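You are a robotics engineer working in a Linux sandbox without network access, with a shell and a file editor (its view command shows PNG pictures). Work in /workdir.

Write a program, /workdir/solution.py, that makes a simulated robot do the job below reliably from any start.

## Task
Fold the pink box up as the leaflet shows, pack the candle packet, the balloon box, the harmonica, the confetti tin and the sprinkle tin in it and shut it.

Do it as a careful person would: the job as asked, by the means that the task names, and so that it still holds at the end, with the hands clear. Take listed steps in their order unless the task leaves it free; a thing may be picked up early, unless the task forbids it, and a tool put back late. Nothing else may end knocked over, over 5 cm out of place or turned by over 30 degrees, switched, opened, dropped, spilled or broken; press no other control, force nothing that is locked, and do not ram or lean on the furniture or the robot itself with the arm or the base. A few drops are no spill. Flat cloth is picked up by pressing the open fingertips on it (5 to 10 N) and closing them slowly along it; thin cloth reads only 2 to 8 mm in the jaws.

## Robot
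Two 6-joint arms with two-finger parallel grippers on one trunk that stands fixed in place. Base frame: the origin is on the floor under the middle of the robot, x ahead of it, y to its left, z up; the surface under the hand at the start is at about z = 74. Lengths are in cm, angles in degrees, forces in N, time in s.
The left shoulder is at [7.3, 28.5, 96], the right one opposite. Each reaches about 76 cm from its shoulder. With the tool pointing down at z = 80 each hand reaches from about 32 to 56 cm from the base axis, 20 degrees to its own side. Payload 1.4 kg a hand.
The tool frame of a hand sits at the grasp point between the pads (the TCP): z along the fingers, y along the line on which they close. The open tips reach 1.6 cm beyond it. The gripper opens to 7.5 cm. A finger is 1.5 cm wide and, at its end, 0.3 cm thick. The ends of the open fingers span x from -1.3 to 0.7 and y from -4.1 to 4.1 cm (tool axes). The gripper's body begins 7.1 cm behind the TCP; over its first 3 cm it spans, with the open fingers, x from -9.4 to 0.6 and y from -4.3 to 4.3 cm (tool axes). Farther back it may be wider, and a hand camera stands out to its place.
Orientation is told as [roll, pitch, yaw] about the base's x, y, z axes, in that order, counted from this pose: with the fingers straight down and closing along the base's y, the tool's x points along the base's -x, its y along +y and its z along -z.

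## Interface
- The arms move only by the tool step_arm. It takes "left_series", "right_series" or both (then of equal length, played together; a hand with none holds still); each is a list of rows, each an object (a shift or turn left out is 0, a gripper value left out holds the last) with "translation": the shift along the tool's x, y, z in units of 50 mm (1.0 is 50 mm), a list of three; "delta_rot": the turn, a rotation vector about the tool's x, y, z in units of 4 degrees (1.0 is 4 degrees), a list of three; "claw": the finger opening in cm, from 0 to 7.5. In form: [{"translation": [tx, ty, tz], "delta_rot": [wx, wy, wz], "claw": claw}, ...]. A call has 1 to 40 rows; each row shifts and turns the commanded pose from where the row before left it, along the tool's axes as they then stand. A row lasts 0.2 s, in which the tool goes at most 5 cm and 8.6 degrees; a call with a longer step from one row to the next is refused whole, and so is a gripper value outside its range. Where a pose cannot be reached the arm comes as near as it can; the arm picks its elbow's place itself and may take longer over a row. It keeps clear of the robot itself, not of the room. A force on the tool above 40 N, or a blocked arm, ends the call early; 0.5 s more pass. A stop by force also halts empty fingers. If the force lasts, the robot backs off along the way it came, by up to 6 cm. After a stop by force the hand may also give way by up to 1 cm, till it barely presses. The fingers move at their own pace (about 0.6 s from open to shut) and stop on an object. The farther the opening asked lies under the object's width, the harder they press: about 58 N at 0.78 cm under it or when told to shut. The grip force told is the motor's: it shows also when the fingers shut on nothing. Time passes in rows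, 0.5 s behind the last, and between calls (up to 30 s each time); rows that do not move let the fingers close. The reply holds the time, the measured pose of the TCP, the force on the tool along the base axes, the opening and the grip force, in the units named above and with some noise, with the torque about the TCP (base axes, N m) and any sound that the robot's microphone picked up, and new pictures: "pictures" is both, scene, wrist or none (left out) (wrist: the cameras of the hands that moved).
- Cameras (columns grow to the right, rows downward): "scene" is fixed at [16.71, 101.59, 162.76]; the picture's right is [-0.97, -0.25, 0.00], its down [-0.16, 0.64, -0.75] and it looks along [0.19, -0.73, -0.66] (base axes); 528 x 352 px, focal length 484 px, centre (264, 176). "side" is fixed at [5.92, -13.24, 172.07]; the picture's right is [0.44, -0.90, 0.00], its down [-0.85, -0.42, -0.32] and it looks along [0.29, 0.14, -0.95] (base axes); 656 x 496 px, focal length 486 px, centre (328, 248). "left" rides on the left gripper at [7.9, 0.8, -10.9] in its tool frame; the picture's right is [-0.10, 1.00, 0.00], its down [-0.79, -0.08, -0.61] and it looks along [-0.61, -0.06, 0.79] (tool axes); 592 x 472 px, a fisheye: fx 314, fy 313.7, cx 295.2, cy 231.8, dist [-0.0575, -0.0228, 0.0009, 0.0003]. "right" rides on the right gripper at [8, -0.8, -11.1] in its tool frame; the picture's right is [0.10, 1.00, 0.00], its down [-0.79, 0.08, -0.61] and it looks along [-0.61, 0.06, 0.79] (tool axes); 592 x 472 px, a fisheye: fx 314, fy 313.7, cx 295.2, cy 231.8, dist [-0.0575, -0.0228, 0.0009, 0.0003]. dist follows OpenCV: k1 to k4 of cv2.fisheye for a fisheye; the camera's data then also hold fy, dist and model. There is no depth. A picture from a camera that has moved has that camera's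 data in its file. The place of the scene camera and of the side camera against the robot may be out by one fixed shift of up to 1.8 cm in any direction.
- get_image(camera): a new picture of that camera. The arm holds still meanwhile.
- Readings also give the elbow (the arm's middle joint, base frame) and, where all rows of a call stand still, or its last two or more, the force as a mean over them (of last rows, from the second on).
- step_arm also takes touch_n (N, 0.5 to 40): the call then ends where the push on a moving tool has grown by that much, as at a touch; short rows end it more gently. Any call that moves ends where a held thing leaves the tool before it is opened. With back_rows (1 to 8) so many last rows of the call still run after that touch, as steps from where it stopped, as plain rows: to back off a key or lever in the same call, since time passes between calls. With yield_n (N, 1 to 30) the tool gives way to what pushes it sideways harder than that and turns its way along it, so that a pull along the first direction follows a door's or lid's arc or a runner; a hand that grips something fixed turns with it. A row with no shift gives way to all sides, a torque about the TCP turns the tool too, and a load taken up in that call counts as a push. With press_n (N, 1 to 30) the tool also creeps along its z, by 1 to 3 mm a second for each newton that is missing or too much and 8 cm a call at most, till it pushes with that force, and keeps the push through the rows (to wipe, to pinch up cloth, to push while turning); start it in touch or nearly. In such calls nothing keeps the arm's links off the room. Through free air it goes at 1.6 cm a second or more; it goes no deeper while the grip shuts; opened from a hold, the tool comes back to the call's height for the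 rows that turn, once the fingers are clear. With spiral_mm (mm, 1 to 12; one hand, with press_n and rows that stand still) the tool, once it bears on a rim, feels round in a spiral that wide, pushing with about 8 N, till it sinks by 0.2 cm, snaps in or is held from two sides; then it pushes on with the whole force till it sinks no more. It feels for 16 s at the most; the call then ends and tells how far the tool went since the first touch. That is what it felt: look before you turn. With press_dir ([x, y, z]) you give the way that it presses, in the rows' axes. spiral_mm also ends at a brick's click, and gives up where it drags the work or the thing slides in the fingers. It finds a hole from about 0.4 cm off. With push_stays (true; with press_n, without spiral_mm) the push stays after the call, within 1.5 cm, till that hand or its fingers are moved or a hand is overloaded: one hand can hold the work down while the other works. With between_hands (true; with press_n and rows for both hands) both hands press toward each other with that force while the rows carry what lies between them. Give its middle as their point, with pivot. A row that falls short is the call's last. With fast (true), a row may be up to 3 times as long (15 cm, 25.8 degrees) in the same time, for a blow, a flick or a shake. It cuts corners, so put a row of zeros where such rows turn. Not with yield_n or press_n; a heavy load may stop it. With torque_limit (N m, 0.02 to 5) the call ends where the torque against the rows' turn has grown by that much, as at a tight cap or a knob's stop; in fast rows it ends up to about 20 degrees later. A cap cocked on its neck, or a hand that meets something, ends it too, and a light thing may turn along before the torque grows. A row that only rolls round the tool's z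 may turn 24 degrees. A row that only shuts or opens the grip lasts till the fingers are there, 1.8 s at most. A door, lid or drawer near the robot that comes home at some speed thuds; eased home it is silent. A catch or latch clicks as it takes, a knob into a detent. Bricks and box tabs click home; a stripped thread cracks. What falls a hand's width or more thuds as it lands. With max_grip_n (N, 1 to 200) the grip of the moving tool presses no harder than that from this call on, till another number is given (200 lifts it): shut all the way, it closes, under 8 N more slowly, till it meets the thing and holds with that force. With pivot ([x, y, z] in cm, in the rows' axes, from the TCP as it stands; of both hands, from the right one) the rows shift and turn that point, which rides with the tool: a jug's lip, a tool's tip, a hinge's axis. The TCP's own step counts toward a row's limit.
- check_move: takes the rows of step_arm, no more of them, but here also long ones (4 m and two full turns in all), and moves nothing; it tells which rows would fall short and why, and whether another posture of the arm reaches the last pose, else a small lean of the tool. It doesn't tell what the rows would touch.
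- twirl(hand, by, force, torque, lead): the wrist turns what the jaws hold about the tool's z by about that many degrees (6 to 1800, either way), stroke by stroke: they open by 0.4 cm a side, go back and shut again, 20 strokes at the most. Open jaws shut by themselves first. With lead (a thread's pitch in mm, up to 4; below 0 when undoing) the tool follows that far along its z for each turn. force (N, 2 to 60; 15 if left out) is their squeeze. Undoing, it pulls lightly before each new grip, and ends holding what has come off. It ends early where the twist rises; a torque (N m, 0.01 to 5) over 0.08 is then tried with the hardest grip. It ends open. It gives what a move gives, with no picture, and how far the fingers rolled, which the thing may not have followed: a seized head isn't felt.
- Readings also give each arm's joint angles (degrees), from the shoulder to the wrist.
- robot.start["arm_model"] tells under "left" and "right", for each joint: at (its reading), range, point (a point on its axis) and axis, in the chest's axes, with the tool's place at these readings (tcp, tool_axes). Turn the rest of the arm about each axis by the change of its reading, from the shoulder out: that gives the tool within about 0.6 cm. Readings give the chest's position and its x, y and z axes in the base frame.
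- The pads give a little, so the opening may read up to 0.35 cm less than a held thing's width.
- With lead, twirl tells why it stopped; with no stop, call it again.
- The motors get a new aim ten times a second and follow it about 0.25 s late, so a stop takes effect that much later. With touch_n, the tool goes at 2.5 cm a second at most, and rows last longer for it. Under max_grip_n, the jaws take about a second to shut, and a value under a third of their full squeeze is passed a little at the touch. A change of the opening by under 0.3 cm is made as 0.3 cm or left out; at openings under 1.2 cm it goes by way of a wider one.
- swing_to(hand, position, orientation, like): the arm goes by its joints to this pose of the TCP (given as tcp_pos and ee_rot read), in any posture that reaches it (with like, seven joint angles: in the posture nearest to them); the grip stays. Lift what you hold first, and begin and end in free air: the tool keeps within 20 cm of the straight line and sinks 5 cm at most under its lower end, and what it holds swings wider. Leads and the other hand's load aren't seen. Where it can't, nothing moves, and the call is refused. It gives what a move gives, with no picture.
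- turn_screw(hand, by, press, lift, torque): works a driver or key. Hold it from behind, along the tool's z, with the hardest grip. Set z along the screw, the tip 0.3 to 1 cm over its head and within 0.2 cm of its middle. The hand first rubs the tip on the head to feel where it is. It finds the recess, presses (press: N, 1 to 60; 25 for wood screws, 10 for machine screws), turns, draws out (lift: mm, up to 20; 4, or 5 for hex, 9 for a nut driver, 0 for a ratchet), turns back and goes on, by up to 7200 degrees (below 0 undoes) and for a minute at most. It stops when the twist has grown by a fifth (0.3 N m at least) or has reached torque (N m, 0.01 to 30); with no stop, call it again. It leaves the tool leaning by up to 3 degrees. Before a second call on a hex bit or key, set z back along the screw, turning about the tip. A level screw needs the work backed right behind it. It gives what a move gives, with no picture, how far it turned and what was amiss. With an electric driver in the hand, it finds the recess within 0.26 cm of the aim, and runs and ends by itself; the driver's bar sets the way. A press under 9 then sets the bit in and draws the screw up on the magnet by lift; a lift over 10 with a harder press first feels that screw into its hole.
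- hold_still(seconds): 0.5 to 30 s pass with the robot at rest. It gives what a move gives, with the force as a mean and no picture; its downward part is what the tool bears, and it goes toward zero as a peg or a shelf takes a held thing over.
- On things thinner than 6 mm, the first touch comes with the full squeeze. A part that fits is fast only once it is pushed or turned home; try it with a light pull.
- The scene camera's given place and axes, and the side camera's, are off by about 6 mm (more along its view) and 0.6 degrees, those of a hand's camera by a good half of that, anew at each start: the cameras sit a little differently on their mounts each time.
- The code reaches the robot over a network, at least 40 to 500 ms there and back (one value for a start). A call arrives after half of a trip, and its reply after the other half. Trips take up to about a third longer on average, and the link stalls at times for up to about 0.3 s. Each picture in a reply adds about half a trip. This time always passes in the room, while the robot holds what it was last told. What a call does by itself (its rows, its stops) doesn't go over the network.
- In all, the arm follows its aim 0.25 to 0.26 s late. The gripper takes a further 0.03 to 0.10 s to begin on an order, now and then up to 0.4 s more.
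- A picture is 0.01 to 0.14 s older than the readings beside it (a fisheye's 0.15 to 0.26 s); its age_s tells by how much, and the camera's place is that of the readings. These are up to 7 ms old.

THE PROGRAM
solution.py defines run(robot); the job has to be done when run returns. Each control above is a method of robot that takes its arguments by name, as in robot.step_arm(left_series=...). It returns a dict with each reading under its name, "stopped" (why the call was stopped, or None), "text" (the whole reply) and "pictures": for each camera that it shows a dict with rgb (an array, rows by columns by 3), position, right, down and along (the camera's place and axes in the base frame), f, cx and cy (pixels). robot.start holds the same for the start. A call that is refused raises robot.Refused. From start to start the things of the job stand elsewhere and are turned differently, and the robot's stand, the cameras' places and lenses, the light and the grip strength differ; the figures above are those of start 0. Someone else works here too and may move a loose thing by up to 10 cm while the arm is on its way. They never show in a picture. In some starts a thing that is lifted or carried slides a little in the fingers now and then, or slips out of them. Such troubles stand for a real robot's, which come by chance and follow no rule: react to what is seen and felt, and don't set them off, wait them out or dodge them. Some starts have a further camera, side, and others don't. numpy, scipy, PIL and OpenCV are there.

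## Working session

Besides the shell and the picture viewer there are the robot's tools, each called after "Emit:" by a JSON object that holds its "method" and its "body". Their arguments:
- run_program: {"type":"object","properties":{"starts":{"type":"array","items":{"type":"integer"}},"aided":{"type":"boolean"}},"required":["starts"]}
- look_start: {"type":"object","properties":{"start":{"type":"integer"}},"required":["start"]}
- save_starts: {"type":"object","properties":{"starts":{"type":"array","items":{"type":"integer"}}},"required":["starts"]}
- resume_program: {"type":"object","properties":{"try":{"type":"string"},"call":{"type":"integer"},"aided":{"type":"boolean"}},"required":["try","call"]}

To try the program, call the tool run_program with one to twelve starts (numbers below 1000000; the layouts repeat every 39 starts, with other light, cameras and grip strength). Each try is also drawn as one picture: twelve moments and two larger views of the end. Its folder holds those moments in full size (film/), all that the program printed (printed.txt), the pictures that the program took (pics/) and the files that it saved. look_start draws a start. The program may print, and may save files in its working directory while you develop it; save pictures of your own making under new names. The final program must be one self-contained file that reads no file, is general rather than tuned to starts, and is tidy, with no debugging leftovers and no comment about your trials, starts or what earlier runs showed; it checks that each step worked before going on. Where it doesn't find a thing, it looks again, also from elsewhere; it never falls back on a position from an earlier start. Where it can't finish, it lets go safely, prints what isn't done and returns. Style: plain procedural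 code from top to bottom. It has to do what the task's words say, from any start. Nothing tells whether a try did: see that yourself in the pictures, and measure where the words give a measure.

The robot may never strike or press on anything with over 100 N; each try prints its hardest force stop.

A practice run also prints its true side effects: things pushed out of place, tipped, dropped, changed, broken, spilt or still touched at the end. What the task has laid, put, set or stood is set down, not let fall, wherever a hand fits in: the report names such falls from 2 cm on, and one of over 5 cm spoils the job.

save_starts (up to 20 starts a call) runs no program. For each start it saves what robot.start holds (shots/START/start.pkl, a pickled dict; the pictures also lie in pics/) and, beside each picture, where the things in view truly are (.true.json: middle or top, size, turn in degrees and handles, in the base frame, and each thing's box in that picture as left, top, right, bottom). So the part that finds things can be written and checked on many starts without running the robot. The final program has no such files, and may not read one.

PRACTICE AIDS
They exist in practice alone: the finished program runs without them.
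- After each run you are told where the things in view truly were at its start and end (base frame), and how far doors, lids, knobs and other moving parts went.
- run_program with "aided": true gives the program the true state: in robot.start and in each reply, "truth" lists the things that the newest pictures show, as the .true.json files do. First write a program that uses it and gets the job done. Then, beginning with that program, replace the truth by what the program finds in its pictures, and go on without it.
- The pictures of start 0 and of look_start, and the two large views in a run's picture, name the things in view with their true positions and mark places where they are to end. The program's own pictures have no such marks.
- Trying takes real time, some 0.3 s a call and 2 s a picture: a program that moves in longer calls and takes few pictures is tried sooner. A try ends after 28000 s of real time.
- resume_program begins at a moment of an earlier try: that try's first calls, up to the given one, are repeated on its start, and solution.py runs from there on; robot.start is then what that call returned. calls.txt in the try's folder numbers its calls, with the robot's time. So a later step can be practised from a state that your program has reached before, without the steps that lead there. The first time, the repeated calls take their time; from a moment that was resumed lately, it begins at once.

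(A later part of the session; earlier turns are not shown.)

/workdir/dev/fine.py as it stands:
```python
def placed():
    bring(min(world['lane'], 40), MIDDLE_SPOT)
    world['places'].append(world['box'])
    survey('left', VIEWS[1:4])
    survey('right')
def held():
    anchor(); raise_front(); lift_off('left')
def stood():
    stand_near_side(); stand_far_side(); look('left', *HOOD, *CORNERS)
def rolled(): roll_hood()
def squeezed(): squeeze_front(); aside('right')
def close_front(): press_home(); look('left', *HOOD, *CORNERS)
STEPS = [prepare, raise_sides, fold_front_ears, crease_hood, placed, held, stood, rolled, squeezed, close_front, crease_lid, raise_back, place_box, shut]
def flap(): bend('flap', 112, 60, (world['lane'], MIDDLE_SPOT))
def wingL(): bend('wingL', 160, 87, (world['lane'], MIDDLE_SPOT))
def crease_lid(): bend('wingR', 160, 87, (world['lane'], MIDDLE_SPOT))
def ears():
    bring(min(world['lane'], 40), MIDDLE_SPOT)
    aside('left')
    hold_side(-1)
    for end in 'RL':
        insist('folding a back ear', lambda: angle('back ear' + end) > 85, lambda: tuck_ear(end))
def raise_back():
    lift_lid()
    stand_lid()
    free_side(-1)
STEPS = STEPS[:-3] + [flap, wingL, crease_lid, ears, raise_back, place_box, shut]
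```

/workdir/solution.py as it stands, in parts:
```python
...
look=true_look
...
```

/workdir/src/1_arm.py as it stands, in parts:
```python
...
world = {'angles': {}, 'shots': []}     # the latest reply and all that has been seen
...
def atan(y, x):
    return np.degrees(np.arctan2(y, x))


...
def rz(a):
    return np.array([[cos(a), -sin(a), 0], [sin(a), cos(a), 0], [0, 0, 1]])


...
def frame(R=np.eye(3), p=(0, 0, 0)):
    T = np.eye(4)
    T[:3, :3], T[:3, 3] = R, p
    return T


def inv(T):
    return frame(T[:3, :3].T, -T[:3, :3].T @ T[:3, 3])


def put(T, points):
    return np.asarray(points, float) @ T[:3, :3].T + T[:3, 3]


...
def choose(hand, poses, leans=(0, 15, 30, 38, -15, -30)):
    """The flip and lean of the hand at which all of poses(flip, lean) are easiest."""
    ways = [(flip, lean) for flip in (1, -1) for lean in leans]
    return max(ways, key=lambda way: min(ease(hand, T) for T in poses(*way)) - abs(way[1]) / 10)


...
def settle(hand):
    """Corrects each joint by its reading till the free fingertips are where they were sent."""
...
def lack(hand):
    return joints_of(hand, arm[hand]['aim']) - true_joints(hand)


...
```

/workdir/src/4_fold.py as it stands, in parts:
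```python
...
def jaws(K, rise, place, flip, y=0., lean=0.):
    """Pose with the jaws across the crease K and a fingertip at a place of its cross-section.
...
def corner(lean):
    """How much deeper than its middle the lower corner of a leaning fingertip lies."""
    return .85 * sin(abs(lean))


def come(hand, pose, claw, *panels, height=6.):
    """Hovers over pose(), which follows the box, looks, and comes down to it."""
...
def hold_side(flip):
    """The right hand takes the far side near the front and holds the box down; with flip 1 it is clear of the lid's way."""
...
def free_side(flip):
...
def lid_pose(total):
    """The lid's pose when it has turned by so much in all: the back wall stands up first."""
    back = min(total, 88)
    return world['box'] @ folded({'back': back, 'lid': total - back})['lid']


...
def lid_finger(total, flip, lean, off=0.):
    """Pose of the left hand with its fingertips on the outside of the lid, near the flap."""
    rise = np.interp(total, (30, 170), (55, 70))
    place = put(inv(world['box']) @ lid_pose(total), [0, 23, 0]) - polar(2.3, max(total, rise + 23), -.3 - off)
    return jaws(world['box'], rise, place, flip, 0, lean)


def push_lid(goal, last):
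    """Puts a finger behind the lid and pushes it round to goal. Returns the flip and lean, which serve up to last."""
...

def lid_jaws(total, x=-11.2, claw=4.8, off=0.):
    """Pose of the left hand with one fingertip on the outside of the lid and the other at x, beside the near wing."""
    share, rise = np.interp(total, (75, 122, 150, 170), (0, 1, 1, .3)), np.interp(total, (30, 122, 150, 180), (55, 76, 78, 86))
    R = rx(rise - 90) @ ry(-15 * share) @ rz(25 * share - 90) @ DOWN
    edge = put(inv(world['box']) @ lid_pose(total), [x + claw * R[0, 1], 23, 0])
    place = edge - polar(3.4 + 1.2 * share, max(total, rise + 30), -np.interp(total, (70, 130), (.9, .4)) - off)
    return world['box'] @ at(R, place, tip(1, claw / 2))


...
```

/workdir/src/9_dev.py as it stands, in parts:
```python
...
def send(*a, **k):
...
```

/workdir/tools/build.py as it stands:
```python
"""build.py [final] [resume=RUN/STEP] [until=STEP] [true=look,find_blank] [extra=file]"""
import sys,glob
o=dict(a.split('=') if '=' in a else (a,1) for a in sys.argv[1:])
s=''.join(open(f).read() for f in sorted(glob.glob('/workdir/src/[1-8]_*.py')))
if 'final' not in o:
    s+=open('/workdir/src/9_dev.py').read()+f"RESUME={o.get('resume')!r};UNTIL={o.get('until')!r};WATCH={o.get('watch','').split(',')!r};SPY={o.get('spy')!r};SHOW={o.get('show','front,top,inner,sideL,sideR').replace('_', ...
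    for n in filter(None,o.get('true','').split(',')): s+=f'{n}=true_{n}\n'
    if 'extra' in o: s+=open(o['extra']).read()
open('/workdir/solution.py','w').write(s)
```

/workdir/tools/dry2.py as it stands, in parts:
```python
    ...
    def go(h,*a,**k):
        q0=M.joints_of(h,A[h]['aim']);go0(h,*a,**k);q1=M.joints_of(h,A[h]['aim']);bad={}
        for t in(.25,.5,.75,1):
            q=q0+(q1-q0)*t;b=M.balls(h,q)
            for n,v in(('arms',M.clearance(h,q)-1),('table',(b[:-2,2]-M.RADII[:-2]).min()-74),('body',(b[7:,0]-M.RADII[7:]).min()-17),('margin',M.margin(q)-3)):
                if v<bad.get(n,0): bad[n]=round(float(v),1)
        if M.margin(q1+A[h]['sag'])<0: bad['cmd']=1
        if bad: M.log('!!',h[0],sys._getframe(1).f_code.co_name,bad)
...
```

Emit:
{"method": "resume_program", "body": {"try": "108_start32", "call": 436, "aided": true}}

```text
start 32: the program ran to its end; ended at 1176 s after 67 calls; force stops 0; side effects: none; picture: runs/109_start32/film.png
truly, at the start (base frame, cm): pink box middle [44.0, 9.8, 74.1], turned 15.0 degrees; candle packet middle [54.3, -30.5, 74.8], turned 23.0 degrees; pink box inside top [44.0, 9.9, 74.3], turned 15.0 degrees; balloon box middle [54.0, -11.6, 74.9], turned -99.0 degrees; harmonica middle [36.4, -12.3, 74.8], turned 165.0 degrees; confetti tin middle [40.0, -21.0, 74.8], turned 108.0 degrees; sprinkle tin middle [51.5, -20.6, 74.9], turned 158.0 degrees; pink box left side middle [32.8, 6.7, 74.1], turned to 0.0 degrees (shut 90.0, open 0.0); pink box left back ear middle [30.6, 14.9, 74.1], turned to 0.0 degrees (shut 90.0, open 0.0); pink box left front ear middle [35.1, -1.7, 74.1], turned to 0.0 degrees (shut 90.0, open 0.0); pink box back wall middle [41.7, 18.1,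 74.1], turned to -0.0 degrees (shut 90.0, open 0.0); pink box left lid wing middle [29.3, 23.3, 74.1], turned to 0.0 degrees (shut 90.0, open 0.0); pink box front wall middle [46.3, 1.4, 74.1], turned to -0.0 degrees (shut 90.0, open 0.0); pink box lid middle [39.6, 25.9, 74.1], turned to -0.0 degrees (shut 90.0, open 0.0); pink box wall top middle [46.9, -0.8, 74.1], turned to -0.0 degrees (shut 90.0, open 0.0); pink box inner wall middle [47.5, -2.9, 74.1], turned to 0.0 degrees (shut 90.0, open 0.0)
truly, at the end (base frame, cm): pink box middle [40.3, 6.8, 74.1], turned -27.0 degrees; candle packet middle [54.3, -30.5, 74.8], turned 23.0 degrees; pink box inside top [40.3, 7.0, 74.3], turned -27.0 degrees; balloon box middle [54.0, -11.6, 74.9], turned -99.0 degrees; harmonica middle [36.6, -12.6, 74.8], turned 169.0 degrees; confetti tin middle [40.0, -21.0, 74.8], turned 108.0 degrees; sprinkle tin middle [51.5, -20.6, 74.9], turned 158.0 degrees; pink box left lid wing middle [35.7, 19.5, 83.4], turned to 67.2 degrees (shut 90.0, open 0.0); pink box lid flap middle [44.8, 15.7, 89.2], turned to 88.5 degrees (shut 90.0, open 0.0); pink box lid middle [45.0, 16.2, 82.9], turned to 37.8 degrees (shut 90.0, open 0.0); pink box left back ear middle [36.4, 15.8, 76.1], turned to 92.0 degrees (shut 90.0, open 0.0); pink box left side middle [31.6, 11.2, 76.1], turned to 88.9 degrees (shut 90.0, open 0.0); pink box back wall middle [43.9, 14.1, 75.5], turned to 42.9 degrees (shut 90.0, open 0.0); pink box right lid wing middle [52.6, 10.8, 83.4], turned to 91.2 degrees (shut 90.0, open 0.0); pink box right back ear middle [49.7, 9.1, 76.1], turned to 91.2 degrees (shut 90.0, open 0.0); pink box wall top middle [37.4, 1.1, 78.1], turned to 90.7 degrees (shut 90.0, open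 0.0)
truly, parts that move: pink box left side turns from 90 (shut) to 0 (open) degrees: 0 at the start, 0 to 89.2 on the way, 88.9 at the end; pink box left back ear turns from 90 (shut) to 0 (open) degrees: 0 at the start, 0 to 172 on the way, 92 at the end; pink box left front ear turns from 90 (shut) to 0 (open) degrees: 0 at the start, 0 to 0 on the way, 0 at the end; pink box back wall turns from 90 (shut) to 0 (open) degrees: -0 at the start, -0.1 to 90.7 on the way, 42.9 at the end; pink box left lid wing turns from 90 (shut) to 0 (open) degrees: 0 at the start, 0 to 95.5 on the way, 67.2 at the end; pink box front wall turns from 90 (shut) to 0 (open) degrees: -0 at the start, -0 to 89.2 on the way, 89.2 at the end; pink box lid turns from 90 (shut) to 0 (open) degrees: -0 at the start, -0.9 to 74.8 on the way, 37.8 at the end; pink box wall top turns from 90 (shut) to 0 (open) degrees: -0 at the start, -0 to 90.8 on the way, 90.7 at the end
end 503 {'sL': 89, 'feL': 90, 'beL': 92, 'fr': 89, 'top': 91, 'in': 88, 'back': 62, 'lid': 49, 'wL': 67, 'sR': 90, 'feR': 90, 'beR': 91, 'wR': 91, 'flap': 88}
```

```bash
cd /workdir && cat runs/109_start32/trace.txt | cut -c1-200
```

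```text
SHUT 436: shut_lid hold_side 
  <438 back=41 lid=5 flap=88 wR=91 @40.0,2.0/8 t0 r [ 9.8 -3.1  8.8] F [-1.  0. -0.] w3.0> [439 @40,2/8] 
  <441 back=41 flap=88 wR=91 @40.0,2.0/8 t0 r [ 9.6 -3.1  4.9] F [-0.  0. -0.] w3.0> 
  <443 back=41 lid=5 wR=91 @39.9,2.1/8 t0 r [ 9.9 -1.7  3.6] F [ 1.  0. -1.] w0.2> 
  <445 back=41 lid=5 wR=91 @39.9,2.1/7 t0 r [ 9.7 -1.7  3.3] F [  1.   1. -14.] w0.2> 
  <447 back=41 lid=5 wR=91 @39.9,2.1/7 t0 r [ 9.6 -1.7  3.2] F [ -3.   2. -12.] w0.2> 
  <449 back=41 lid=5 flap=88 wL=67 @39.9,2.1/7 t0 l [-9.1 21.5 13.9] F [-1. -1. -1.] w4.8> [450 back=41 lid=5 @40,2/7] 
  <452 lid=26 flap=88 wL=67 wR=91 @39.8,2.1/8 t0 l [-9.   2.5 10.2] F [ 0. -4. -1.] w4.8> 
  <454 lid=26 flap=88 wL=89 wR=91 @39.8,2.1/8 t0 l [-7.3  2.4 10.4] F [ 3. -3. -1.] w4.8> 
  <456 lid=27 flap=88 wL=92 wR=91 @39.8,2.1/8 t1 l [-7.   2.4 10.5] F [ 5. -3. -2.] w4.8> 
  <458 lid=30 flap=88 wL=94 wR=91 @39.8,2.0/8 t0 l [-6.9  2.1 10.2] F [ 3. -5. -1.] w4.8> 
  <460 lid=38 flap=88 wL=96 wR=91 @39.8,2.0/8 t0 l [-6.9  1.2  9.6] F [ 3. -4. -1.] w4.9> 
  <462 lid=45 flap=88 wL=95 wR=91 @39.9,2.0/8 t0 l [-7.1  0.5  9. ] F [ 3. -4. -2.] w4.9> 
  <464 lid=50 flap=88 wL=92 wR=91 @39.9,2.0/8 t0 l [-7.1  0.   8.5] F [ 4. -4. -2.] w4.9> 
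  <466 lid=48 flap=88 wL=84 wR=91 @39.8,2.0/8 t0 l [-7.8 -0.3  8.3] F [-1.  1. -1.] w7.0> free_side 
  <468 lid=48 flap=88 wL=84 wR=91 @39.8,1.9/8 t0 r [ 9.7 -7.7  9. ] F [-1. -0.  1.] w2.5> 
  <470 back=91 lid=48 flap=88 wL=84 @39.8,1.9/8 t0 r [-14.5 -39.5  16.3] F [-1.  0.  0.] w2.5> 
  <472 back=91 lid=65 flap=88 wL=86 @39.8,1.8/8 t0 l [-8.  -0.7  6.6] F [ 2. -1. -2.] w7.0> 
  <474 back=91 lid=70 flap=88 wL=86 @39.8,1.8/8 t0 l [-8.  -0.6  6.1] F [ 2. -2. -2.] w7.0> 
  <476 back=87 lid=58 flap=88 wL=86 @39.8,1.8/8 t0 l [-8.  -0.2  7.5] F [-2.  1. -1.] w7.0> 
  <478 back=90 lid=65 flap=88 wL=86 @39.8,1.8/8 t0 l [-8.1 -0.2  6.6] F [ 1. -1. -1.] w7.0> 
  <480 back=91 lid=74 flap=88 wL=86 @39.8,1.8/8 t0 l [-8.1 -0.2  5.6] F [ 2. -1. -3.] w7.0> 
  <482 back=91 lid=74 flap=88 wL=86 @39.8,1.8/8 t0 l [-8.1 -0.2  5.5] F [ 1. -2. -8.] w7.0> 
  <484 back=91 lid=74 flap=88 wL=86 @39.8,1.8/8 t0 l [-8.2 -0.2  5.4] F [  2.  -4. -15.] w7.0> 
  <486 back=91 lid=75 flap=88 wL=86 @39.8,1.8/8 t0 l [-8.2 -0.3  5.3] F [  1.  -4. -23.] w7.0> 
  <488 back=91 lid=75 flap=88 wL=86 @39.8,1.8/8 t0 l [-8.5  0.1  4.6] F [  1.  -3. -31.] w7.0> 
  <490 back=90 lid=75 flap=88 wL=86 @39.8,1.8/8 t0 l [-8.  -0.2  5.5] F [ 2. -0. -7.] w7.0> 
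  <492 back=91 lid=74 flap=88 wL=86 @40.3,1.3/9 t0 l [-8.1 -0.1  5.5] F [ 1.  0. -4.] w7.0> 
  <494 back=91 lid=74 flap=88 wL=86 @40.3,1.2/9 t0 l [-8.  -0.1  5.6] F [-0.  1. -0.] w7.0> 
  <496 back=87 lid=67 flap=88 wL=86 @40.2,1.1/9 t0 l [-8.1  0.   6.7] F [-1.  0.  0.] w7.0> 
  <498 back=77 lid=59 flap=88 wL=84 @39.9,0.7/11 t0 l [-8.1  1.5  8.1] F [-1.  1. -0.] w7.0> 
  <500 back=62 lid=49 flap=88 wL=67 wR=91 @40.4,-1.5/17 t0 l [-7.8  4.6 12.1] F [1. 1. 1.] w7.0> [501 back=62 lid=49 @40,-2/17] 
```

```bash
cd /workdir
python - <<'E'
p='src/4_fold.py'; s=open(p).read()
i=s.index('def lid_jaws(')
s=s[:i]+'''def straddle(total, flip, lean):
    """Pose and opening of the left hand with one fingertip on the lid and the other behind the back wall."""
    inner = put(inv(world['box']) @ lid_pose(total), [0, 15.3, -corner(lean)])
    _, y, z = inner - [0, 6.95, 2.3]
    claw = np.hypot(y, z)
    return jaws(world['box'], atan(-y, z), inner, flip, -claw / 2, lean), claw


def flap_finger(rise, y, flip, lean):
    """Pose of the right hand's closed fingers over the front wall."""
    return jaws(world['box'] @ frame(rz(180)), rise, [0, -y, 4.8 + corner(lean)], flip, 0, lean)


def shut_lid():
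    """The left hand shuts the lid and backs the box while the right one tucks the flap in behind the front wall."""
    hold_side(1)
    way = push_lid(142, 160)
    free_side(1)
    behind = world['box'][:3, 1]

    def lower(total, down, back=0., **options):
        pose, claw = straddle(total, *way)
        go('left', pose, push=[0, 0, -down] - back * behind, claw=claw, step=.6, rows=3, **options)

    extra = np.zeros(6)
    for _ in range(3):
        lower(156, 2, more=extra)
        send()
        extra = extra + .6 * lack('left')
    tuck = choose('right', lambda *way: [flap_finger(82, -10, *way), flap_finger(67, -5.6, *way)], (0, 15, -15))
    come('right', lambda: flap_finger(82, -10.5, *tuck), 0, 'back', 'lid', 'flap', height=3)
    settle('right')
    for total, down, rise, y, force in ((156, 2, 82, -8, 1), (156, 2, 82, -6.7, 4), (156, 2, 82, -5.6, 6), (161, 3, 78, -5.6, 6), (167, 5, 72, -5.6, 6), (173, 6, 67, -5.6, 6)):
        lower(total, down, force - 1, more=extra)
        go('right', flap_finger(rise, y, *tuck), push=force * behind, step=.6, rows=3)
        send()
    lower(174, 4)
    go('right', flap_finger(67, -7, *tuck), step=.6, rows=3)
    go('right', flap_finger(67, -10, *tuck))
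    send()
    for total, down in ((180, 8), (180, 15), (180, 2), (175, 0), (168, 0), (158, 0)):
        lower(total, down)
        send()
    look('right', 'back', 'lid', 'flap')
'''
open(p,'w').write(s)
E
cat > dev/a1.py <<'E'
exec(open('/workdir/dev/fine.py').read())
E
tail -3 dev/fine.py; python tools/build.py true=look,find_blank extra=dev/a1.py; python tools/dry2.py 32 | tail -2 | cut -c1-500;  python tools/build.py true=look,find_blank resume=103_start32/raise_back extra=dev/a1.py watch=shut_lid show=back,lid,flap,wingL,wingR spy=scene
```

```text
    stand_lid()
    free_side(-1)
STEPS = STEPS[:-3] + [flap, wingL, crease_lid, ears, raise_back, place_box, shut]
PLACE_BOX 233: carry(sideL) 
SHUT 238: shut_lid hold_side push_lid free_side 
```

Emit:
{"method": "resume_program", "body": {"try": "103_start32", "call": 404, "aided": true}}

```text
start 32: the program ran to its end; ended at 1123 s after 66 calls; force stops 0; side effects: none; picture: runs/110_start32/film.png
truly, at the start (base frame, cm): pink box middle [44.0, 9.8, 74.1], turned 15.0 degrees; candle packet middle [54.3, -30.5, 74.8], turned 23.0 degrees; pink box inside top [44.0, 9.9, 74.3], turned 15.0 degrees; balloon box middle [54.0, -11.6, 74.9], turned -99.0 degrees; harmonica middle [36.4, -12.3, 74.8], turned 165.0 degrees; confetti tin middle [40.0, -21.0, 74.8], turned 108.0 degrees; sprinkle tin middle [51.5, -20.6, 74.9], turned 158.0 degrees; pink box left side middle [32.8, 6.7, 74.1], turned to 0.0 degrees (shut 90.0, open 0.0); pink box left back ear middle [30.6, 14.9, 74.1], turned to 0.0 degrees (shut 90.0, open 0.0); pink box left front ear middle [35.1, -1.7, 74.1], turned to 0.0 degrees (shut 90.0, open 0.0); pink box back wall middle [41.7, 18.1, 74.1], turned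 to -0.0 degrees (shut 90.0, open 0.0); pink box left lid wing middle [29.3, 23.3, 74.1], turned to 0.0 degrees (shut 90.0, open 0.0); pink box front wall middle [46.3, 1.4, 74.1], turned to -0.0 degrees (shut 90.0, open 0.0); pink box lid middle [39.6, 25.9, 74.1], turned to -0.0 degrees (shut 90.0, open 0.0); pink box wall top middle [46.9, -0.8, 74.1], turned to -0.0 degrees (shut 90.0, open 0.0); pink box inner wall middle [47.5, -2.9, 74.1], turned to 0.0 degrees (shut 90.0, open 0.0)
truly, at the end (base frame, cm): pink box middle [41.7, -15.1, 74.1], turned 10.0 degrees; candle packet middle [54.3, -30.5, 74.8], turned 23.0 degrees; pink box inside top [41.7, -15.0, 74.3], turned 10.0 degrees; balloon box middle [54.2, -11.7, 74.9], turned -95.0 degrees; harmonica middle [37.2, -24.1, 74.8], turned -170.0 degrees; confetti tin middle [40.7, -27.0, 74.8], turned 111.0 degrees; sprinkle tin middle [51.9, -22.4, 74.9], turned 153.0 degrees; pink box wall top middle [42.8, -21.4, 78.0], turned to 90.9 degrees (shut 90.0, open 0.0); pink box front wall middle [42.9, -21.7, 76.1], turned to 89.2 degrees (shut 90.0, open 0.0); pink box inner wall middle [42.7, -21.0, 76.1], turned to 88.1 degrees (shut 90.0, open 0.0); pink box left side middle [32.2, -16.8, 76.1], turned to 89.0 degrees (shut 90.0, open 0.0); pink box left lid wing middle [31.1, -7.3, 83.7], turned to 89.8 degrees (shut 90.0, open 0.0); pink box left back ear middle [33.3, -10.2, 76.1], turned to 91.9 degrees (shut 90.0, open 0.0); pink box lid flap middle [39.8, -3.8, 90.1], turned to 54.6 degrees (shut 90.0, open 0.0); pink box right side middle [51.3, -13.5, 76.1], turned to 89.0 degrees (shut 90.0, open 0.0); pink box lid middle [39.9, -4.4, 83.0], turned to 26.0 degrees (shut 90.0, open 0.0)
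truly, parts that move: pink box left side turns from 90 (shut) to 0 (open) degrees: 0 at the start, 0 to 89.5 on the way, 89 at the end; pink box left back ear turns from 90 (shut) to 0 (open) degrees: 0 at the start, 0 to 172 on the way, 91.9 at the end; pink box left front ear turns from 90 (shut) to 0 (open) degrees: 0 at the start, 0 to 89.5 on the way, 89.5 at the end; pink box back wall turns from 90 (shut) to 0 (open) degrees: -0 at the start, -0.4 to 90.8 on the way, 48.7 at the end; pink box left lid wing turns from 90 (shut) to 0 (open) degrees: 0 at the start, 0 to 91 on the way, 89.8 at the end; pink box front wall turns from 90 (shut) to 0 (open) degrees: -0 at the start, -0 to 89.2 on the way, 89.2 at the end; pink box lid turns from 90 (shut) to 0 (open) degrees: -0 at the start, -0.1 to 51.3 on the way, 26 at the end; pink box wall top turns from 90 (shut) to 0 (open) degrees: -0 at the start, -0 to 90.9 on the way, 90.9 at the end
end 470 {'sL': 89, 'feL': 90, 'beL': 92, 'fr': 89, 'top': 91, 'in': 88, 'back': 50, 'lid': 26, 'wL': 90, 'sR': 89, 'feR': 90, 'beR': 92, 'wR': 92, 'flap': 55}
```

```bash
cd /workdir && cat runs/110_start32/trace.txt | cut -c1-200
```

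```text
PLACE_BOX 404: carry(sideL) [407 sL=89 @40,13/0] [410 sL=89 @40,2/8] 
SHUT 411: shut_lid hold_side 
  <413 back=42 flap=55 wR=92 @40.1,1.8/8 t0 r [ 9.8 -3.1  8.9] F [ 1. -0.  1.] w3.0> [414 @40,2/8] 
  <416 back=42 flap=55 wR=92 @40.1,1.8/8 t0 r [ 9.7 -3.1  4.8] F [ 0.  0. -0.] w3.0> 
  <418 back=42 lid=7 wR=92 @40.0,1.9/8 t0 r [10.  -1.6  3.6] F [ 1.  1. -1.] w0.2> 
  <420 back=42 lid=7 wR=92 @40.1,1.9/7 t0 r [ 9.8 -1.7  3.3] F [  1.   1. -13.] w0.2> push_lid 
  <422 back=42 lid=7 flap=55 wL=90 @40.1,1.9/7 t0 l [-0.6 19.7 15. ] F [-2. -1. -2.] w0.0> [423 back=42 lid=7 @40,2/7] 
  <425 lid=50 flap=55 wL=90 wR=92 @40.1,1.9/7 t0 l [-0.3 -0.8 10.3] F [ 3. -5. -5.] w0.0> free_side 
  <427 back=91 lid=51 flap=55 wL=90 wR=92 @40.1,1.8/8 t0 r [ 9.4 -7.8  9. ] F [ 0. -0.  1.] w2.5> 
  <429 back=49 lid=27 flap=55 wL=90 wR=92 @40.7,-5.1/8 t0 l [-0.6 12.5  2.8] F [ 0. -0. -1.] w6.0> 
  <431 back=49 lid=27 flap=55 wL=90 wR=92 @40.8,-5.3/7 t0 l [-0.4 12.4  3.4] F [-0. -0.  1.] w6.0> 
  <433 back=49 lid=27 flap=55 wL=90 wR=92 @41.0,-5.6/6 t0 l [-0.4 12.5  4. ] F [ 1. -0.  1.] w6.0> 
  <435 back=49 lid=27 flap=55 wL=90 @41.0,-5.7/6 t0 r [-0.2 -2.9  7.6] F [-1. -1. -0.] w0.0> [436 back=49 lid=27 flap=55 @41,-6/6] 
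  <438 back=49 lid=27 flap=55 wL=90 @41.0,-5.7/5 t0 r [  0.1 -10.5   7.6] F [-2. -0. -0.] w0.0> [439 back=49 lid=27 flap=55 @41,-6/5] 
  <441 back=49 lid=27 flap=55 wL=90 @41.0,-5.7/5 t0 r [ -0.1 -10.6   4.9] F [0. 0. 0.] w0.0> 
  <443 back=52 lid=27 wL=90 @41.6,-13.0/4 t0 l [-0.4 12.1  4.2] F [-0. -1. -1.] w6.0> 
  <445 back=52 lid=27 wL=90 wR=92 @41.6,-13.7/6 t3 l [-0.1 11.7  5.1] F [ 0. -1.  1.] w6.0> 
  <447 back=52 lid=26 flap=55 wL=90 wR=90 @41.7,-14.6/8 t3 l [ 0.1 11.7  6. ] F [ 1. -0.  1.] w6.0> 
  <449 back=52 lid=26 flap=55 wL=90 wR=90 @41.7,-15.1/10 t0 l [ 0.4 12.2  5.4] F [ 1. -0.  2.] w6.0> 
  <451 back=50 lid=26 flap=55 wL=90 wR=90 @41.7,-15.1/10 t0 l [-0.1 12.5  4.4] F [-1.  0. -0.] w5.7> 
  <453 back=50 lid=26 flap=55 wL=90 wR=90 @41.7,-15.1/10 t0 l [-0.3 12.7  3.7] F [ 1. -1. -0.] w5.7> 
  <455 back=50 lid=26 @41.7,-15.1/10 t0 l [-0.3 15.   1.6] F [ 2.  0. -6.] w5.7> 
  <457 back=50 lid=26 @41.7,-15.1/10 t0 l [-0.3 15.1  1.3] F [-0.  1. -4.] w5.3> 
  <459 back=50 lid=26 @41.7,-15.1/10 t0 l [-0.4 15.4  1. ] F [  0.   3. -15.] w5.3> 
  <461 back=50 lid=26 @41.7,-15.1/10 t0 l [-0.1 14.8  1.6] F [-1.  0.  1.] w5.4> 
  <463 back=50 lid=26 @41.7,-15.1/10 t0 l [ 0.9 14.2  2.9] F [-1.  1.  1.] w5.4> 
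  <465 back=50 lid=26 @41.7,-15.1/10 t0 l [ 1.  14.1  3.3] F [-1.  0.  1.] w5.7> 
  <467 back=50 lid=26 @41.7,-15.1/10 t0 l [ 1.  14.3  3.7] F [-0. -0. -0.] w6.0> [468 back=50 lid=26 flap? @42,-15/10] 
```

```bash
cd /workdir && python - <<'E'
p='src/4_fold.py'; s=open(p).read()
s=s.replace('''    behind = world['box'][:3, 1]

''','''    behind = world['box'][:3, 1]
    for total in (150, 156, 160):
        go('left', lid_finger(total, *way), push=[0, 0, -1.5], step=.7)
    send()

''').replace("    extra = np.zeros(6)\n    for _ in range(3):\n        lower(156","    extra = np.zeros(6)\n    lower(160, 2)\n    for _ in range(3):\n        lower(156")
open(p,'w').write(s)
E
python tools/build.py true=look,find_blank resume=110_start32/place_box extra=dev/a1.py watch=shut_lid show=back,lid,flap spy=scene
```

```text
(no output)
```

Emit:
{"method": "resume_program", "body": {"try": "110_start32", "call": 411, "aided": true}}

```text
start 32: the program ran to its end; ended at 1125 s after 62 calls; force stops 0; side effects: none; picture: runs/111_start32/film.png
truly, at the start (base frame, cm): pink box middle [44.0, 9.8, 74.1], turned 15.0 degrees; candle packet middle [54.3, -30.5, 74.8], turned 23.0 degrees; pink box inside top [44.0, 9.9, 74.3], turned 15.0 degrees; balloon box middle [54.0, -11.6, 74.9], turned -99.0 degrees; harmonica middle [36.4, -12.3, 74.8], turned 165.0 degrees; confetti tin middle [40.0, -21.0, 74.8], turned 108.0 degrees; sprinkle tin middle [51.5, -20.6, 74.9], turned 158.0 degrees; pink box left side middle [32.8, 6.7, 74.1], turned to 0.0 degrees (shut 90.0, open 0.0); pink box left back ear middle [30.6, 14.9, 74.1], turned to 0.0 degrees (shut 90.0, open 0.0); pink box left front ear middle [35.1, -1.7, 74.1], turned to 0.0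 degrees (shut 90.0, open 0.0); pink box back wall middle [41.7, 18.1, 74.1], turned to -0.0 degrees (shut 90.0, open 0.0); pink box left lid wing middle [29.3, 23.3, 74.1], turned to 0.0 degrees (shut 90.0, open 0.0); pink box front wall middle [46.3, 1.4, 74.1], turned to -0.0 degrees (shut 90.0, open 0.0); pink box lid middle [39.6, 25.9, 74.1], turned to -0.0 degrees (shut 90.0, open 0.0); pink box wall top middle [46.9, -0.8, 74.1], turned to -0.0 degrees (shut 90.0, open 0.0); pink box inner wall middle [47.5, -2.9, 74.1], turned to 0.0 degrees (shut 90.0, open 0.0)
truly, at the end (base frame, cm): pink box middle [39.7, 1.8, 74.1], turned 9.0 degrees; candle packet middle [54.3, -30.5, 74.8], turned 23.0 degrees; pink box inside top [39.7, 2.0, 74.3], turned 9.0 degrees; balloon box middle [54.0, -11.6, 74.9], turned -99.0 degrees; harmonica middle [36.4, -12.3, 74.8], turned 165.0 degrees; confetti tin middle [40.0, -21.0, 74.8], turned 108.0 degrees; sprinkle tin middle [51.5, -20.6, 74.9], turned 158.0 degrees; pink box lid middle [38.5, 9.1, 83.2], turned to 53.2 degrees (shut 90.0, open 0.0); pink box lid flap middle [39.0, 6.1, 89.7], turned to 49.7 degrees (shut 90.0, open 0.0); pink box left lid wing middle [29.7, 6.1, 83.0], turned to 89.7 degrees (shut 90.0, open 0.0); pink box back wall middle [38.5, 9.6, 75.7], turned to 52.5 degrees (shut 90.0, open 0.0); pink box right lid wing middle [47.8, 9.1, 83.0], turned to 91.5 degrees (shut 90.0, open 0.0); pink box left back ear middle [31.3, 6.9, 76.1], turned to 88.7 degrees (shut 90.0, open 0.0); pink box right back ear middle [46.1, 9.3, 76.1], turned to 88.7 degrees (shut 90.0, open 0.0); pink box wall top middle [40.8, -4.5, 78.0], turned to 90.9 degrees (shut 90.0, open 0.0); pink box front wall middle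 [40.8, -4.8, 76.1], turned to 89.2 degrees (shut 90.0, open 0.0)
truly, parts that move: pink box left side turns from 90 (shut) to 0 (open) degrees: 0 at the start, 0 to 89.1 on the way, 89 at the end; pink box left back ear turns from 90 (shut) to 0 (open) degrees: 0 at the start, 0 to 93.1 on the way, 88.7 at the end; pink box left front ear turns from 90 (shut) to 0 (open) degrees: 0 at the start, 0 to 89.5 on the way, 89.5 at the end; pink box back wall turns from 90 (shut) to 0 (open) degrees: -0 at the start, -0 to 90.8 on the way, 52.5 at the end; pink box left lid wing turns from 90 (shut) to 0 (open) degrees: 0 at the start, 0 to 89.8 on the way, 89.7 at the end; pink box front wall turns from 90 (shut) to 0 (open) degrees: -0 at the start, -0 to 89.2 on the way, 89.2 at the end; pink box lid turns from 90 (shut) to 0 (open) degrees: -0 at the start, -0 to 88.8 on the way, 53.2 at the end; pink box wall top turns from 90 (shut) to 0 (open) degrees: -0 at the start, -0 to 90.9 on the way, 90.9 at the end
end 473 {'sL': 89, 'feL': 90, 'beL': 92, 'fr': 89, 'top': 91, 'in': 88, 'back': 91, 'lid': 83, 'wL': 90, 'sR': 89, 'feR': 90, 'beR': 92, 'wR': 92, 'flap': 49}
```

```bash
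cd /workdir && cat runs/111_start32/trace.txt | cut -c1-200 | tail -n +8
```

```text
  <425 lid=50 flap=55 @40.0,2.0/7 t0 l [-0.3 -0.8 10.3] F [ 2. -4. -4.] w0.0> free_side 
  <427 back=91 lid=52 flap=55 @40.0,1.9/8 t0 r [ 9.4 -7.8  9. ] F [ 0. -0.  1.] w2.5> 
  <429 back=91 lid=71 flap=55 @40.0,1.8/8 t0 l [-0.3 -2.1  7.3] F [-0. -2. -0.] w0.0> 
  <431 back=86 lid=88 flap=40 @40.4,3.3/7 t0 l [0.3 1.4 7. ] F [ 0.  3. -7.] w5.8> 
  <433 back=86 lid=88 flap=39 @40.4,3.3/7 t0 l [0.3 1.5 6.8] F [  1.   3. -11.] w5.8> 
  <435 back=86 lid=88 flap=38 @40.4,3.3/7 t0 l [0.3 1.8 6.7] F [ 0.  5. -9.] w5.8> 
  <437 back=86 lid=89 flap=36 @40.4,3.4/7 t0 r [ -0.9 -11.9   7.6] F [-2.  0.  1.] w0.0> [438 back=86 lid=89 flap=36 @40,3/7] 
  <440 back=86 lid=89 flap=36 @40.4,3.4/7 t0 r [ -0.3 -10.3   4.8] F [0. 0. 0.] w0.0> 
  <442 back=86 lid=89 flap=36 @40.4,3.4/7 t0 r [ -0.2 -10.3   4.7] F [-0. -1. -0.] w0.0> 
  <444 back=86 lid=89 flap=35 @40.4,3.4/7 t0 r [ -0.2 -10.5   4.7] F [2. 0. 0.] w0.0> 
  <446 back=86 lid=89 flap=37 @40.4,3.4/7 t0 l [1.1 3.9 6.3] F [ -1.   3. -13.] w5.8> 
  <448 back=86 lid=88 flap=38 @40.4,3.5/7 t0 l [1.2 3.7 6.4] F [  0.   0. -11.] w5.8> 
  <450 back=86 lid=88 flap=38 @40.3,3.6/7 t0 l [1.3 3.6 6.5] F [ -0.  -3. -12.] w5.8> 
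  <452 back=86 lid=88 flap=38 @40.3,3.6/7 t0 l [1.2 3.4 6.3] F [  0.  -1. -13.] w5.8> 
  <454 back=87 lid=88 flap=37 @40.3,3.6/7 t0 l [1.2 3.2 6. ] F [  1.  -2. -15.] w5.8> 
  <456 back=90 lid=86 flap=38 @40.3,3.6/7 t0 l [1.2 3.  5.8] F [  1.  -0. -15.] w5.6> 
  <458 back=91 lid=84 flap=42 @40.3,3.6/7 t0 l [1.4 2.7 6. ] F [  2.  -2. -10.] w5.7> 
  <460 back=91 lid=84 flap=42 @40.4,3.5/7 t0 l [1.2 2.8 5.6] F [  5.  -5. -22.] w5.3> 
  <462 back=91 lid=84 flap=41 @40.4,3.5/7 t0 l [0.8 3.2 4.8] F [  4.  -3. -26.] w5.3> 
  <464 back=91 lid=84 flap=41 @40.4,3.5/7 t0 l [1.4 2.7 5.8] F [  3.  -3. -11.] w5.3> 
  <466 back=91 lid=83 flap=47 @40.4,3.5/7 t0 l [1.4 2.7 6.1] F [ 1. -0. -5.] w5.6> 
  <468 back=91 lid=83 flap=48 @40.5,3.4/7 t0 l [1.4 3.  6.4] F [  3.  -3. -10.] w5.6> 
  <470 back=91 lid=83 flap=49 @40.6,3.4/7 t0 l [1.3 3.2 6.8] F [ 1. -0. -7.] w5.8> [471 back=91 lid=83 flap=49 @41,3/7] 
```

```bash
cd /workdir && python - <<'E'
p='src/4_fold.py'; s=open(p).read()
s=s.replace('''def straddle(total, flip, lean):
    """Pose and opening of the left hand with one fingertip on the lid and the other behind the back wall."""
    inner = put(inv(world['box']) @ lid_pose(total), [0, 15.3, -corner(lean)])
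    _, y, z = inner - [0, 6.95, 2.3]
''','''def straddle(total, flip, lean, outer=(6.95, 2.3)):
    """Pose and opening of the left hand with one fingertip on the lid and the other behind the back wall."""
    inner = put(inv(world['box']) @ lid_pose(total), [0, 15.3, -corner(lean)])
    _, y, z = inner - [0, *outer]
''').replace('''    def lower(total, down, back=0., **options):
        pose, claw = straddle(total, *way)
''','''    def lower(total, down, back=0., outer=(6.95, 2.3), **options):
        pose, claw = straddle(total, *way, outer)
''').replace("    lower(160, 2)\n","    for outer in ((3.5, 5.9), (8.3, 5.3), (8, 2.5)):\n        lower(157, 2, outer=outer)\n        send()\n").replace("(150, 156, 160)","(150, 157)")
open(p,'w').write(s)
E
python tools/build.py true=look,find_blank resume=110_start32/place_box extra=dev/a1.py watch=shut_lid show=back,lid,flap spy=scene
```

```text
(no output)
```

Emit:
{"method": "resume_program", "body": {"try": "110_start32", "call": 411, "aided": true}}

```text
start 32: the program ran to its end; ended at 1133 s after 71 calls; force stops 0; side effects: none; picture: runs/112_start32/film.png
truly, at the start (base frame, cm): pink box middle [44.0, 9.8, 74.1], turned 15.0 degrees; candle packet middle [54.3, -30.5, 74.8], turned 23.0 degrees; pink box inside top [44.0, 9.9, 74.3], turned 15.0 degrees; balloon box middle [54.0, -11.6, 74.9], turned -99.0 degrees; harmonica middle [36.4, -12.3, 74.8], turned 165.0 degrees; confetti tin middle [40.0, -21.0, 74.8], turned 108.0 degrees; sprinkle tin middle [51.5, -20.6, 74.9], turned 158.0 degrees; pink box left side middle [32.8, 6.7, 74.1], turned to 0.0 degrees (shut 90.0, open 0.0); pink box left back ear middle [30.6, 14.9, 74.1], turned to 0.0 degrees (shut 90.0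, open 0.0); pink box left front ear middle [35.1, -1.7, 74.1], turned to 0.0 degrees (shut 90.0, open 0.0); pink box back wall middle [41.7, 18.1, 74.1], turned to -0.0 degrees (shut 90.0, open 0.0); pink box left lid wing middle [29.3, 23.3, 74.1], turned to 0.0 degrees (shut 90.0, open 0.0); pink box front wall middle [46.3, 1.4, 74.1], turned to -0.0 degrees (shut 90.0, open 0.0); pink box lid middle [39.6, 25.9, 74.1], turned to -0.0 degrees (shut 90.0, open 0.0); pink box wall top middle [46.9, -0.8, 74.1], turned to -0.0 degrees (shut 90.0, open 0.0); pink box inner wall middle [47.5, -2.9, 74.1], turned to 0.0 degrees (shut 90.0, open 0.0)
truly, at the end (base frame, cm): pink box middle [43.2, -0.5, 74.1], turned 10.0 degrees; candle packet middle [54.3, -30.5, 74.8], turned 23.0 degrees; pink box inside top [43.2, -0.3, 74.3], turned 10.0 degrees; balloon box middle [54.0, -11.6, 74.9], turned -99.0 degrees; harmonica middle [36.4, -12.3, 74.8], turned 165.0 degrees; confetti tin middle [40.0, -21.0, 74.8], turned 108.0 degrees; sprinkle tin middle [51.5, -20.6, 74.9], turned 158.0 degrees; pink box lid middle [41.9, 7.3, 83.3], turned to 48.8 degrees (shut 90.0, open 0.0); pink box lid flap middle [42.3, 4.8, 90.1], turned to 49.8 degrees (shut 90.0, open 0.0); pink box left lid wing middle [33.0, 4.3, 83.3], turned to 89.7 degrees (shut 90.0, open 0.0); pink box back wall middle [41.9, 7.3, 75.7], turned to 52.2 degrees (shut 90.0, open 0.0); pink box right lid wing middle [51.1, 7.4, 83.3], turned to 92.2 degrees (shut 90.0, open 0.0); pink box left back ear middle [34.8, 4.4, 76.1], turned to 92.1 degrees (shut 90.0, open 0.0); pink box wall top middle [44.3, -6.7, 78.0], turned to 90.9 degrees (shut 90.0, open 0.0); pink box right back ear middle [49.5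, 7.0, 76.1], turned to 92.0 degrees (shut 90.0, open 0.0); pink box front wall middle [44.4, -7.0, 76.1], turned to 89.2 degrees (shut 90.0, open 0.0)
truly, parts that move: pink box left side turns from 90 (shut) to 0 (open) degrees: 0 at the start, 0 to 89.1 on the way, 89 at the end; pink box left back ear turns from 90 (shut) to 0 (open) degrees: 0 at the start, 0 to 96.6 on the way, 92.1 at the end; pink box left front ear turns from 90 (shut) to 0 (open) degrees: 0 at the start, 0 to 89.5 on the way, 89.5 at the end; pink box back wall turns from 90 (shut) to 0 (open) degrees: -0 at the start, -0 to 91 on the way, 52.2 at the end; pink box left lid wing turns from 90 (shut) to 0 (open) degrees: 0 at the start, 0 to 89.8 on the way, 89.7 at the end; pink box front wall turns from 90 (shut) to 0 (open) degrees: -0 at the start, -0 to 89.2 on the way, 89.2 at the end; pink box lid turns from 90 (shut) to 0 (open) degrees: -0 at the start, -0 to 83.6 on the way, 48.8 at the end; pink box wall top turns from 90 (shut) to 0 (open) degrees: -0 at the start, -0 to 90.9 on the way, 90.9 at the end
end 482 {'sL': 89, 'feL': 90, 'beL': 92, 'fr': 89, 'top': 91, 'in': 88, 'back': 88, 'lid': 70, 'wL': 90, 'sR': 89, 'feR': 90, 'beR': 92, 'wR': 92, 'flap': 50}
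```

```bash
cd /workdir && cat runs/112_start32/trace.txt | cut -c1-200 | tail -n +10
```

```text
  <429 lid=50 flap=56 @40.0,1.9/7 t0 l [-0.4 -0.6 10.3] F [ 2. -5. -4.] w0.0> free_side 
  <431 back=91 lid=50 flap=55 @40.1,1.7/8 t0 r [ 9.5 -7.7  9.1] F [-1. -0.  1.] w2.5> 
  <433 back=91 lid=68 flap=55 @40.2,1.6/8 t0 l [-0.5 -1.8  7.8] F [ 1. -2. -1.] w0.0> 
  <435 back=89 lid=71 flap=55 @40.1,2.2/8 t0 l [-0.2  2.2  6.1] F [-0.  1. -2.] w0.9> 
  <437 back=88 lid=78 flap=55 @39.8,3.9/8 t0 l [-0.2  2.9  5.5] F [ 1. -1. -2.] w5.8> 
  <439 back=91 lid=68 flap=55 @41.9,2.7/7 t0 l [-0.5  3.3  6.8] F [  2.  -1. -11.] w6.6> 
  <441 back=91 lid=66 flap=55 @42.3,1.9/7 t0 l [-0.6  3.9  6.9] F [  0.  -1. -10.] w5.9> 
  <443 back=91 lid=68 flap=55 @42.3,1.9/7 t0 l [-0.7  3.9  6.7] F [  0.  -1. -12.] w5.9> 
  <445 back=91 lid=70 flap=55 @42.3,1.9/7 t0 l [-0.7  3.9  6.6] F [  0.  -1. -13.] w5.9> 
  <447 back=91 lid=70 flap=55 @42.3,1.9/7 t0 r [ -2.7 -10.2   7.7] F [-3.  0. -0.] w0.0> [448 back=91 lid=70 flap=55 @42,2/7] 
  <450 back=91 lid=70 flap=55 @42.3,1.9/7 t0 r [ -0.1 -10.5   8. ] F [1. 1. 0.] w0.0> [451 back=91 lid=70 flap=55 @42,2/7] 
  <453 back=91 lid=70 flap=55 @42.3,1.8/7 t0 r [ -0.1 -10.4   4.9] F [ 0. -1. -0.] w0.0> 
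  <455 back=91 lid=82 flap=55 @42.8,1.4/6 t0 l [-0.5  4.   6.3] F [  4.  -5. -20.] w5.8> 
  <457 back=91 lid=82 flap=55 @42.8,1.4/6 t0 l [-0.5  3.9  6.4] F [  2.  -7. -16.] w5.9> 
  <459 back=91 lid=82 flap=55 @42.8,1.4/6 t0 l [-0.4  3.9  6.5] F [  1.  -9. -16.] w5.9> 
  <461 back=91 lid=82 flap=55 @42.9,1.4/6 t0 l [-0.6  3.7  6.3] F [  3.  -7. -18.] w5.9> 
  <463 back=91 lid=82 flap=54 @42.9,1.4/6 t0 l [-0.6  3.5  6. ] F [  3.  -8. -20.] w5.9> 
  <465 back=91 lid=84 flap=46 @42.9,1.4/6 t0 l [-0.6  3.5  5.7] F [  1.  -3. -16.] w5.5> 
  <467 back=91 lid=81 flap=50 @43.1,1.4/6 t0 l [-0.4  3.4  6. ] F [  3.  -1. -12.] w5.5> 
  <469 back=91 lid=83 flap=50 @43.1,1.4/6 t0 l [-0.3  3.4  5.6] F [  5.  -4. -21.] w5.5> 
  <471 back=91 lid=83 flap=50 @43.1,1.3/6 t0 l [-0.7  3.9  4.7] F [  5.  -1. -26.] w5.5> 
  <473 back=91 lid=76 flap=50 @43.3,1.2/6 t0 l [-0.1  3.5  5.9] F [ 4. -2. -9.] w5.5> 
  <475 back=91 lid=72 flap=50 @43.5,1.2/6 t0 l [-0.2  3.5  6.1] F [ 2. -1. -9.] w5.5> 
  <477 back=91 lid=72 flap=50 @43.9,1.0/6 t0 l [-0.3  3.8  6.4] F [ 2. -1. -7.] w5.5> 
  <479 back=88 lid=70 flap=50 @43.9,1.0/6 t0 l [-0.4  4.2  6.9] F [ 1. -1. -7.] w5.8> [480 back=88 lid=70 flap=50 @44,1/6] 
```

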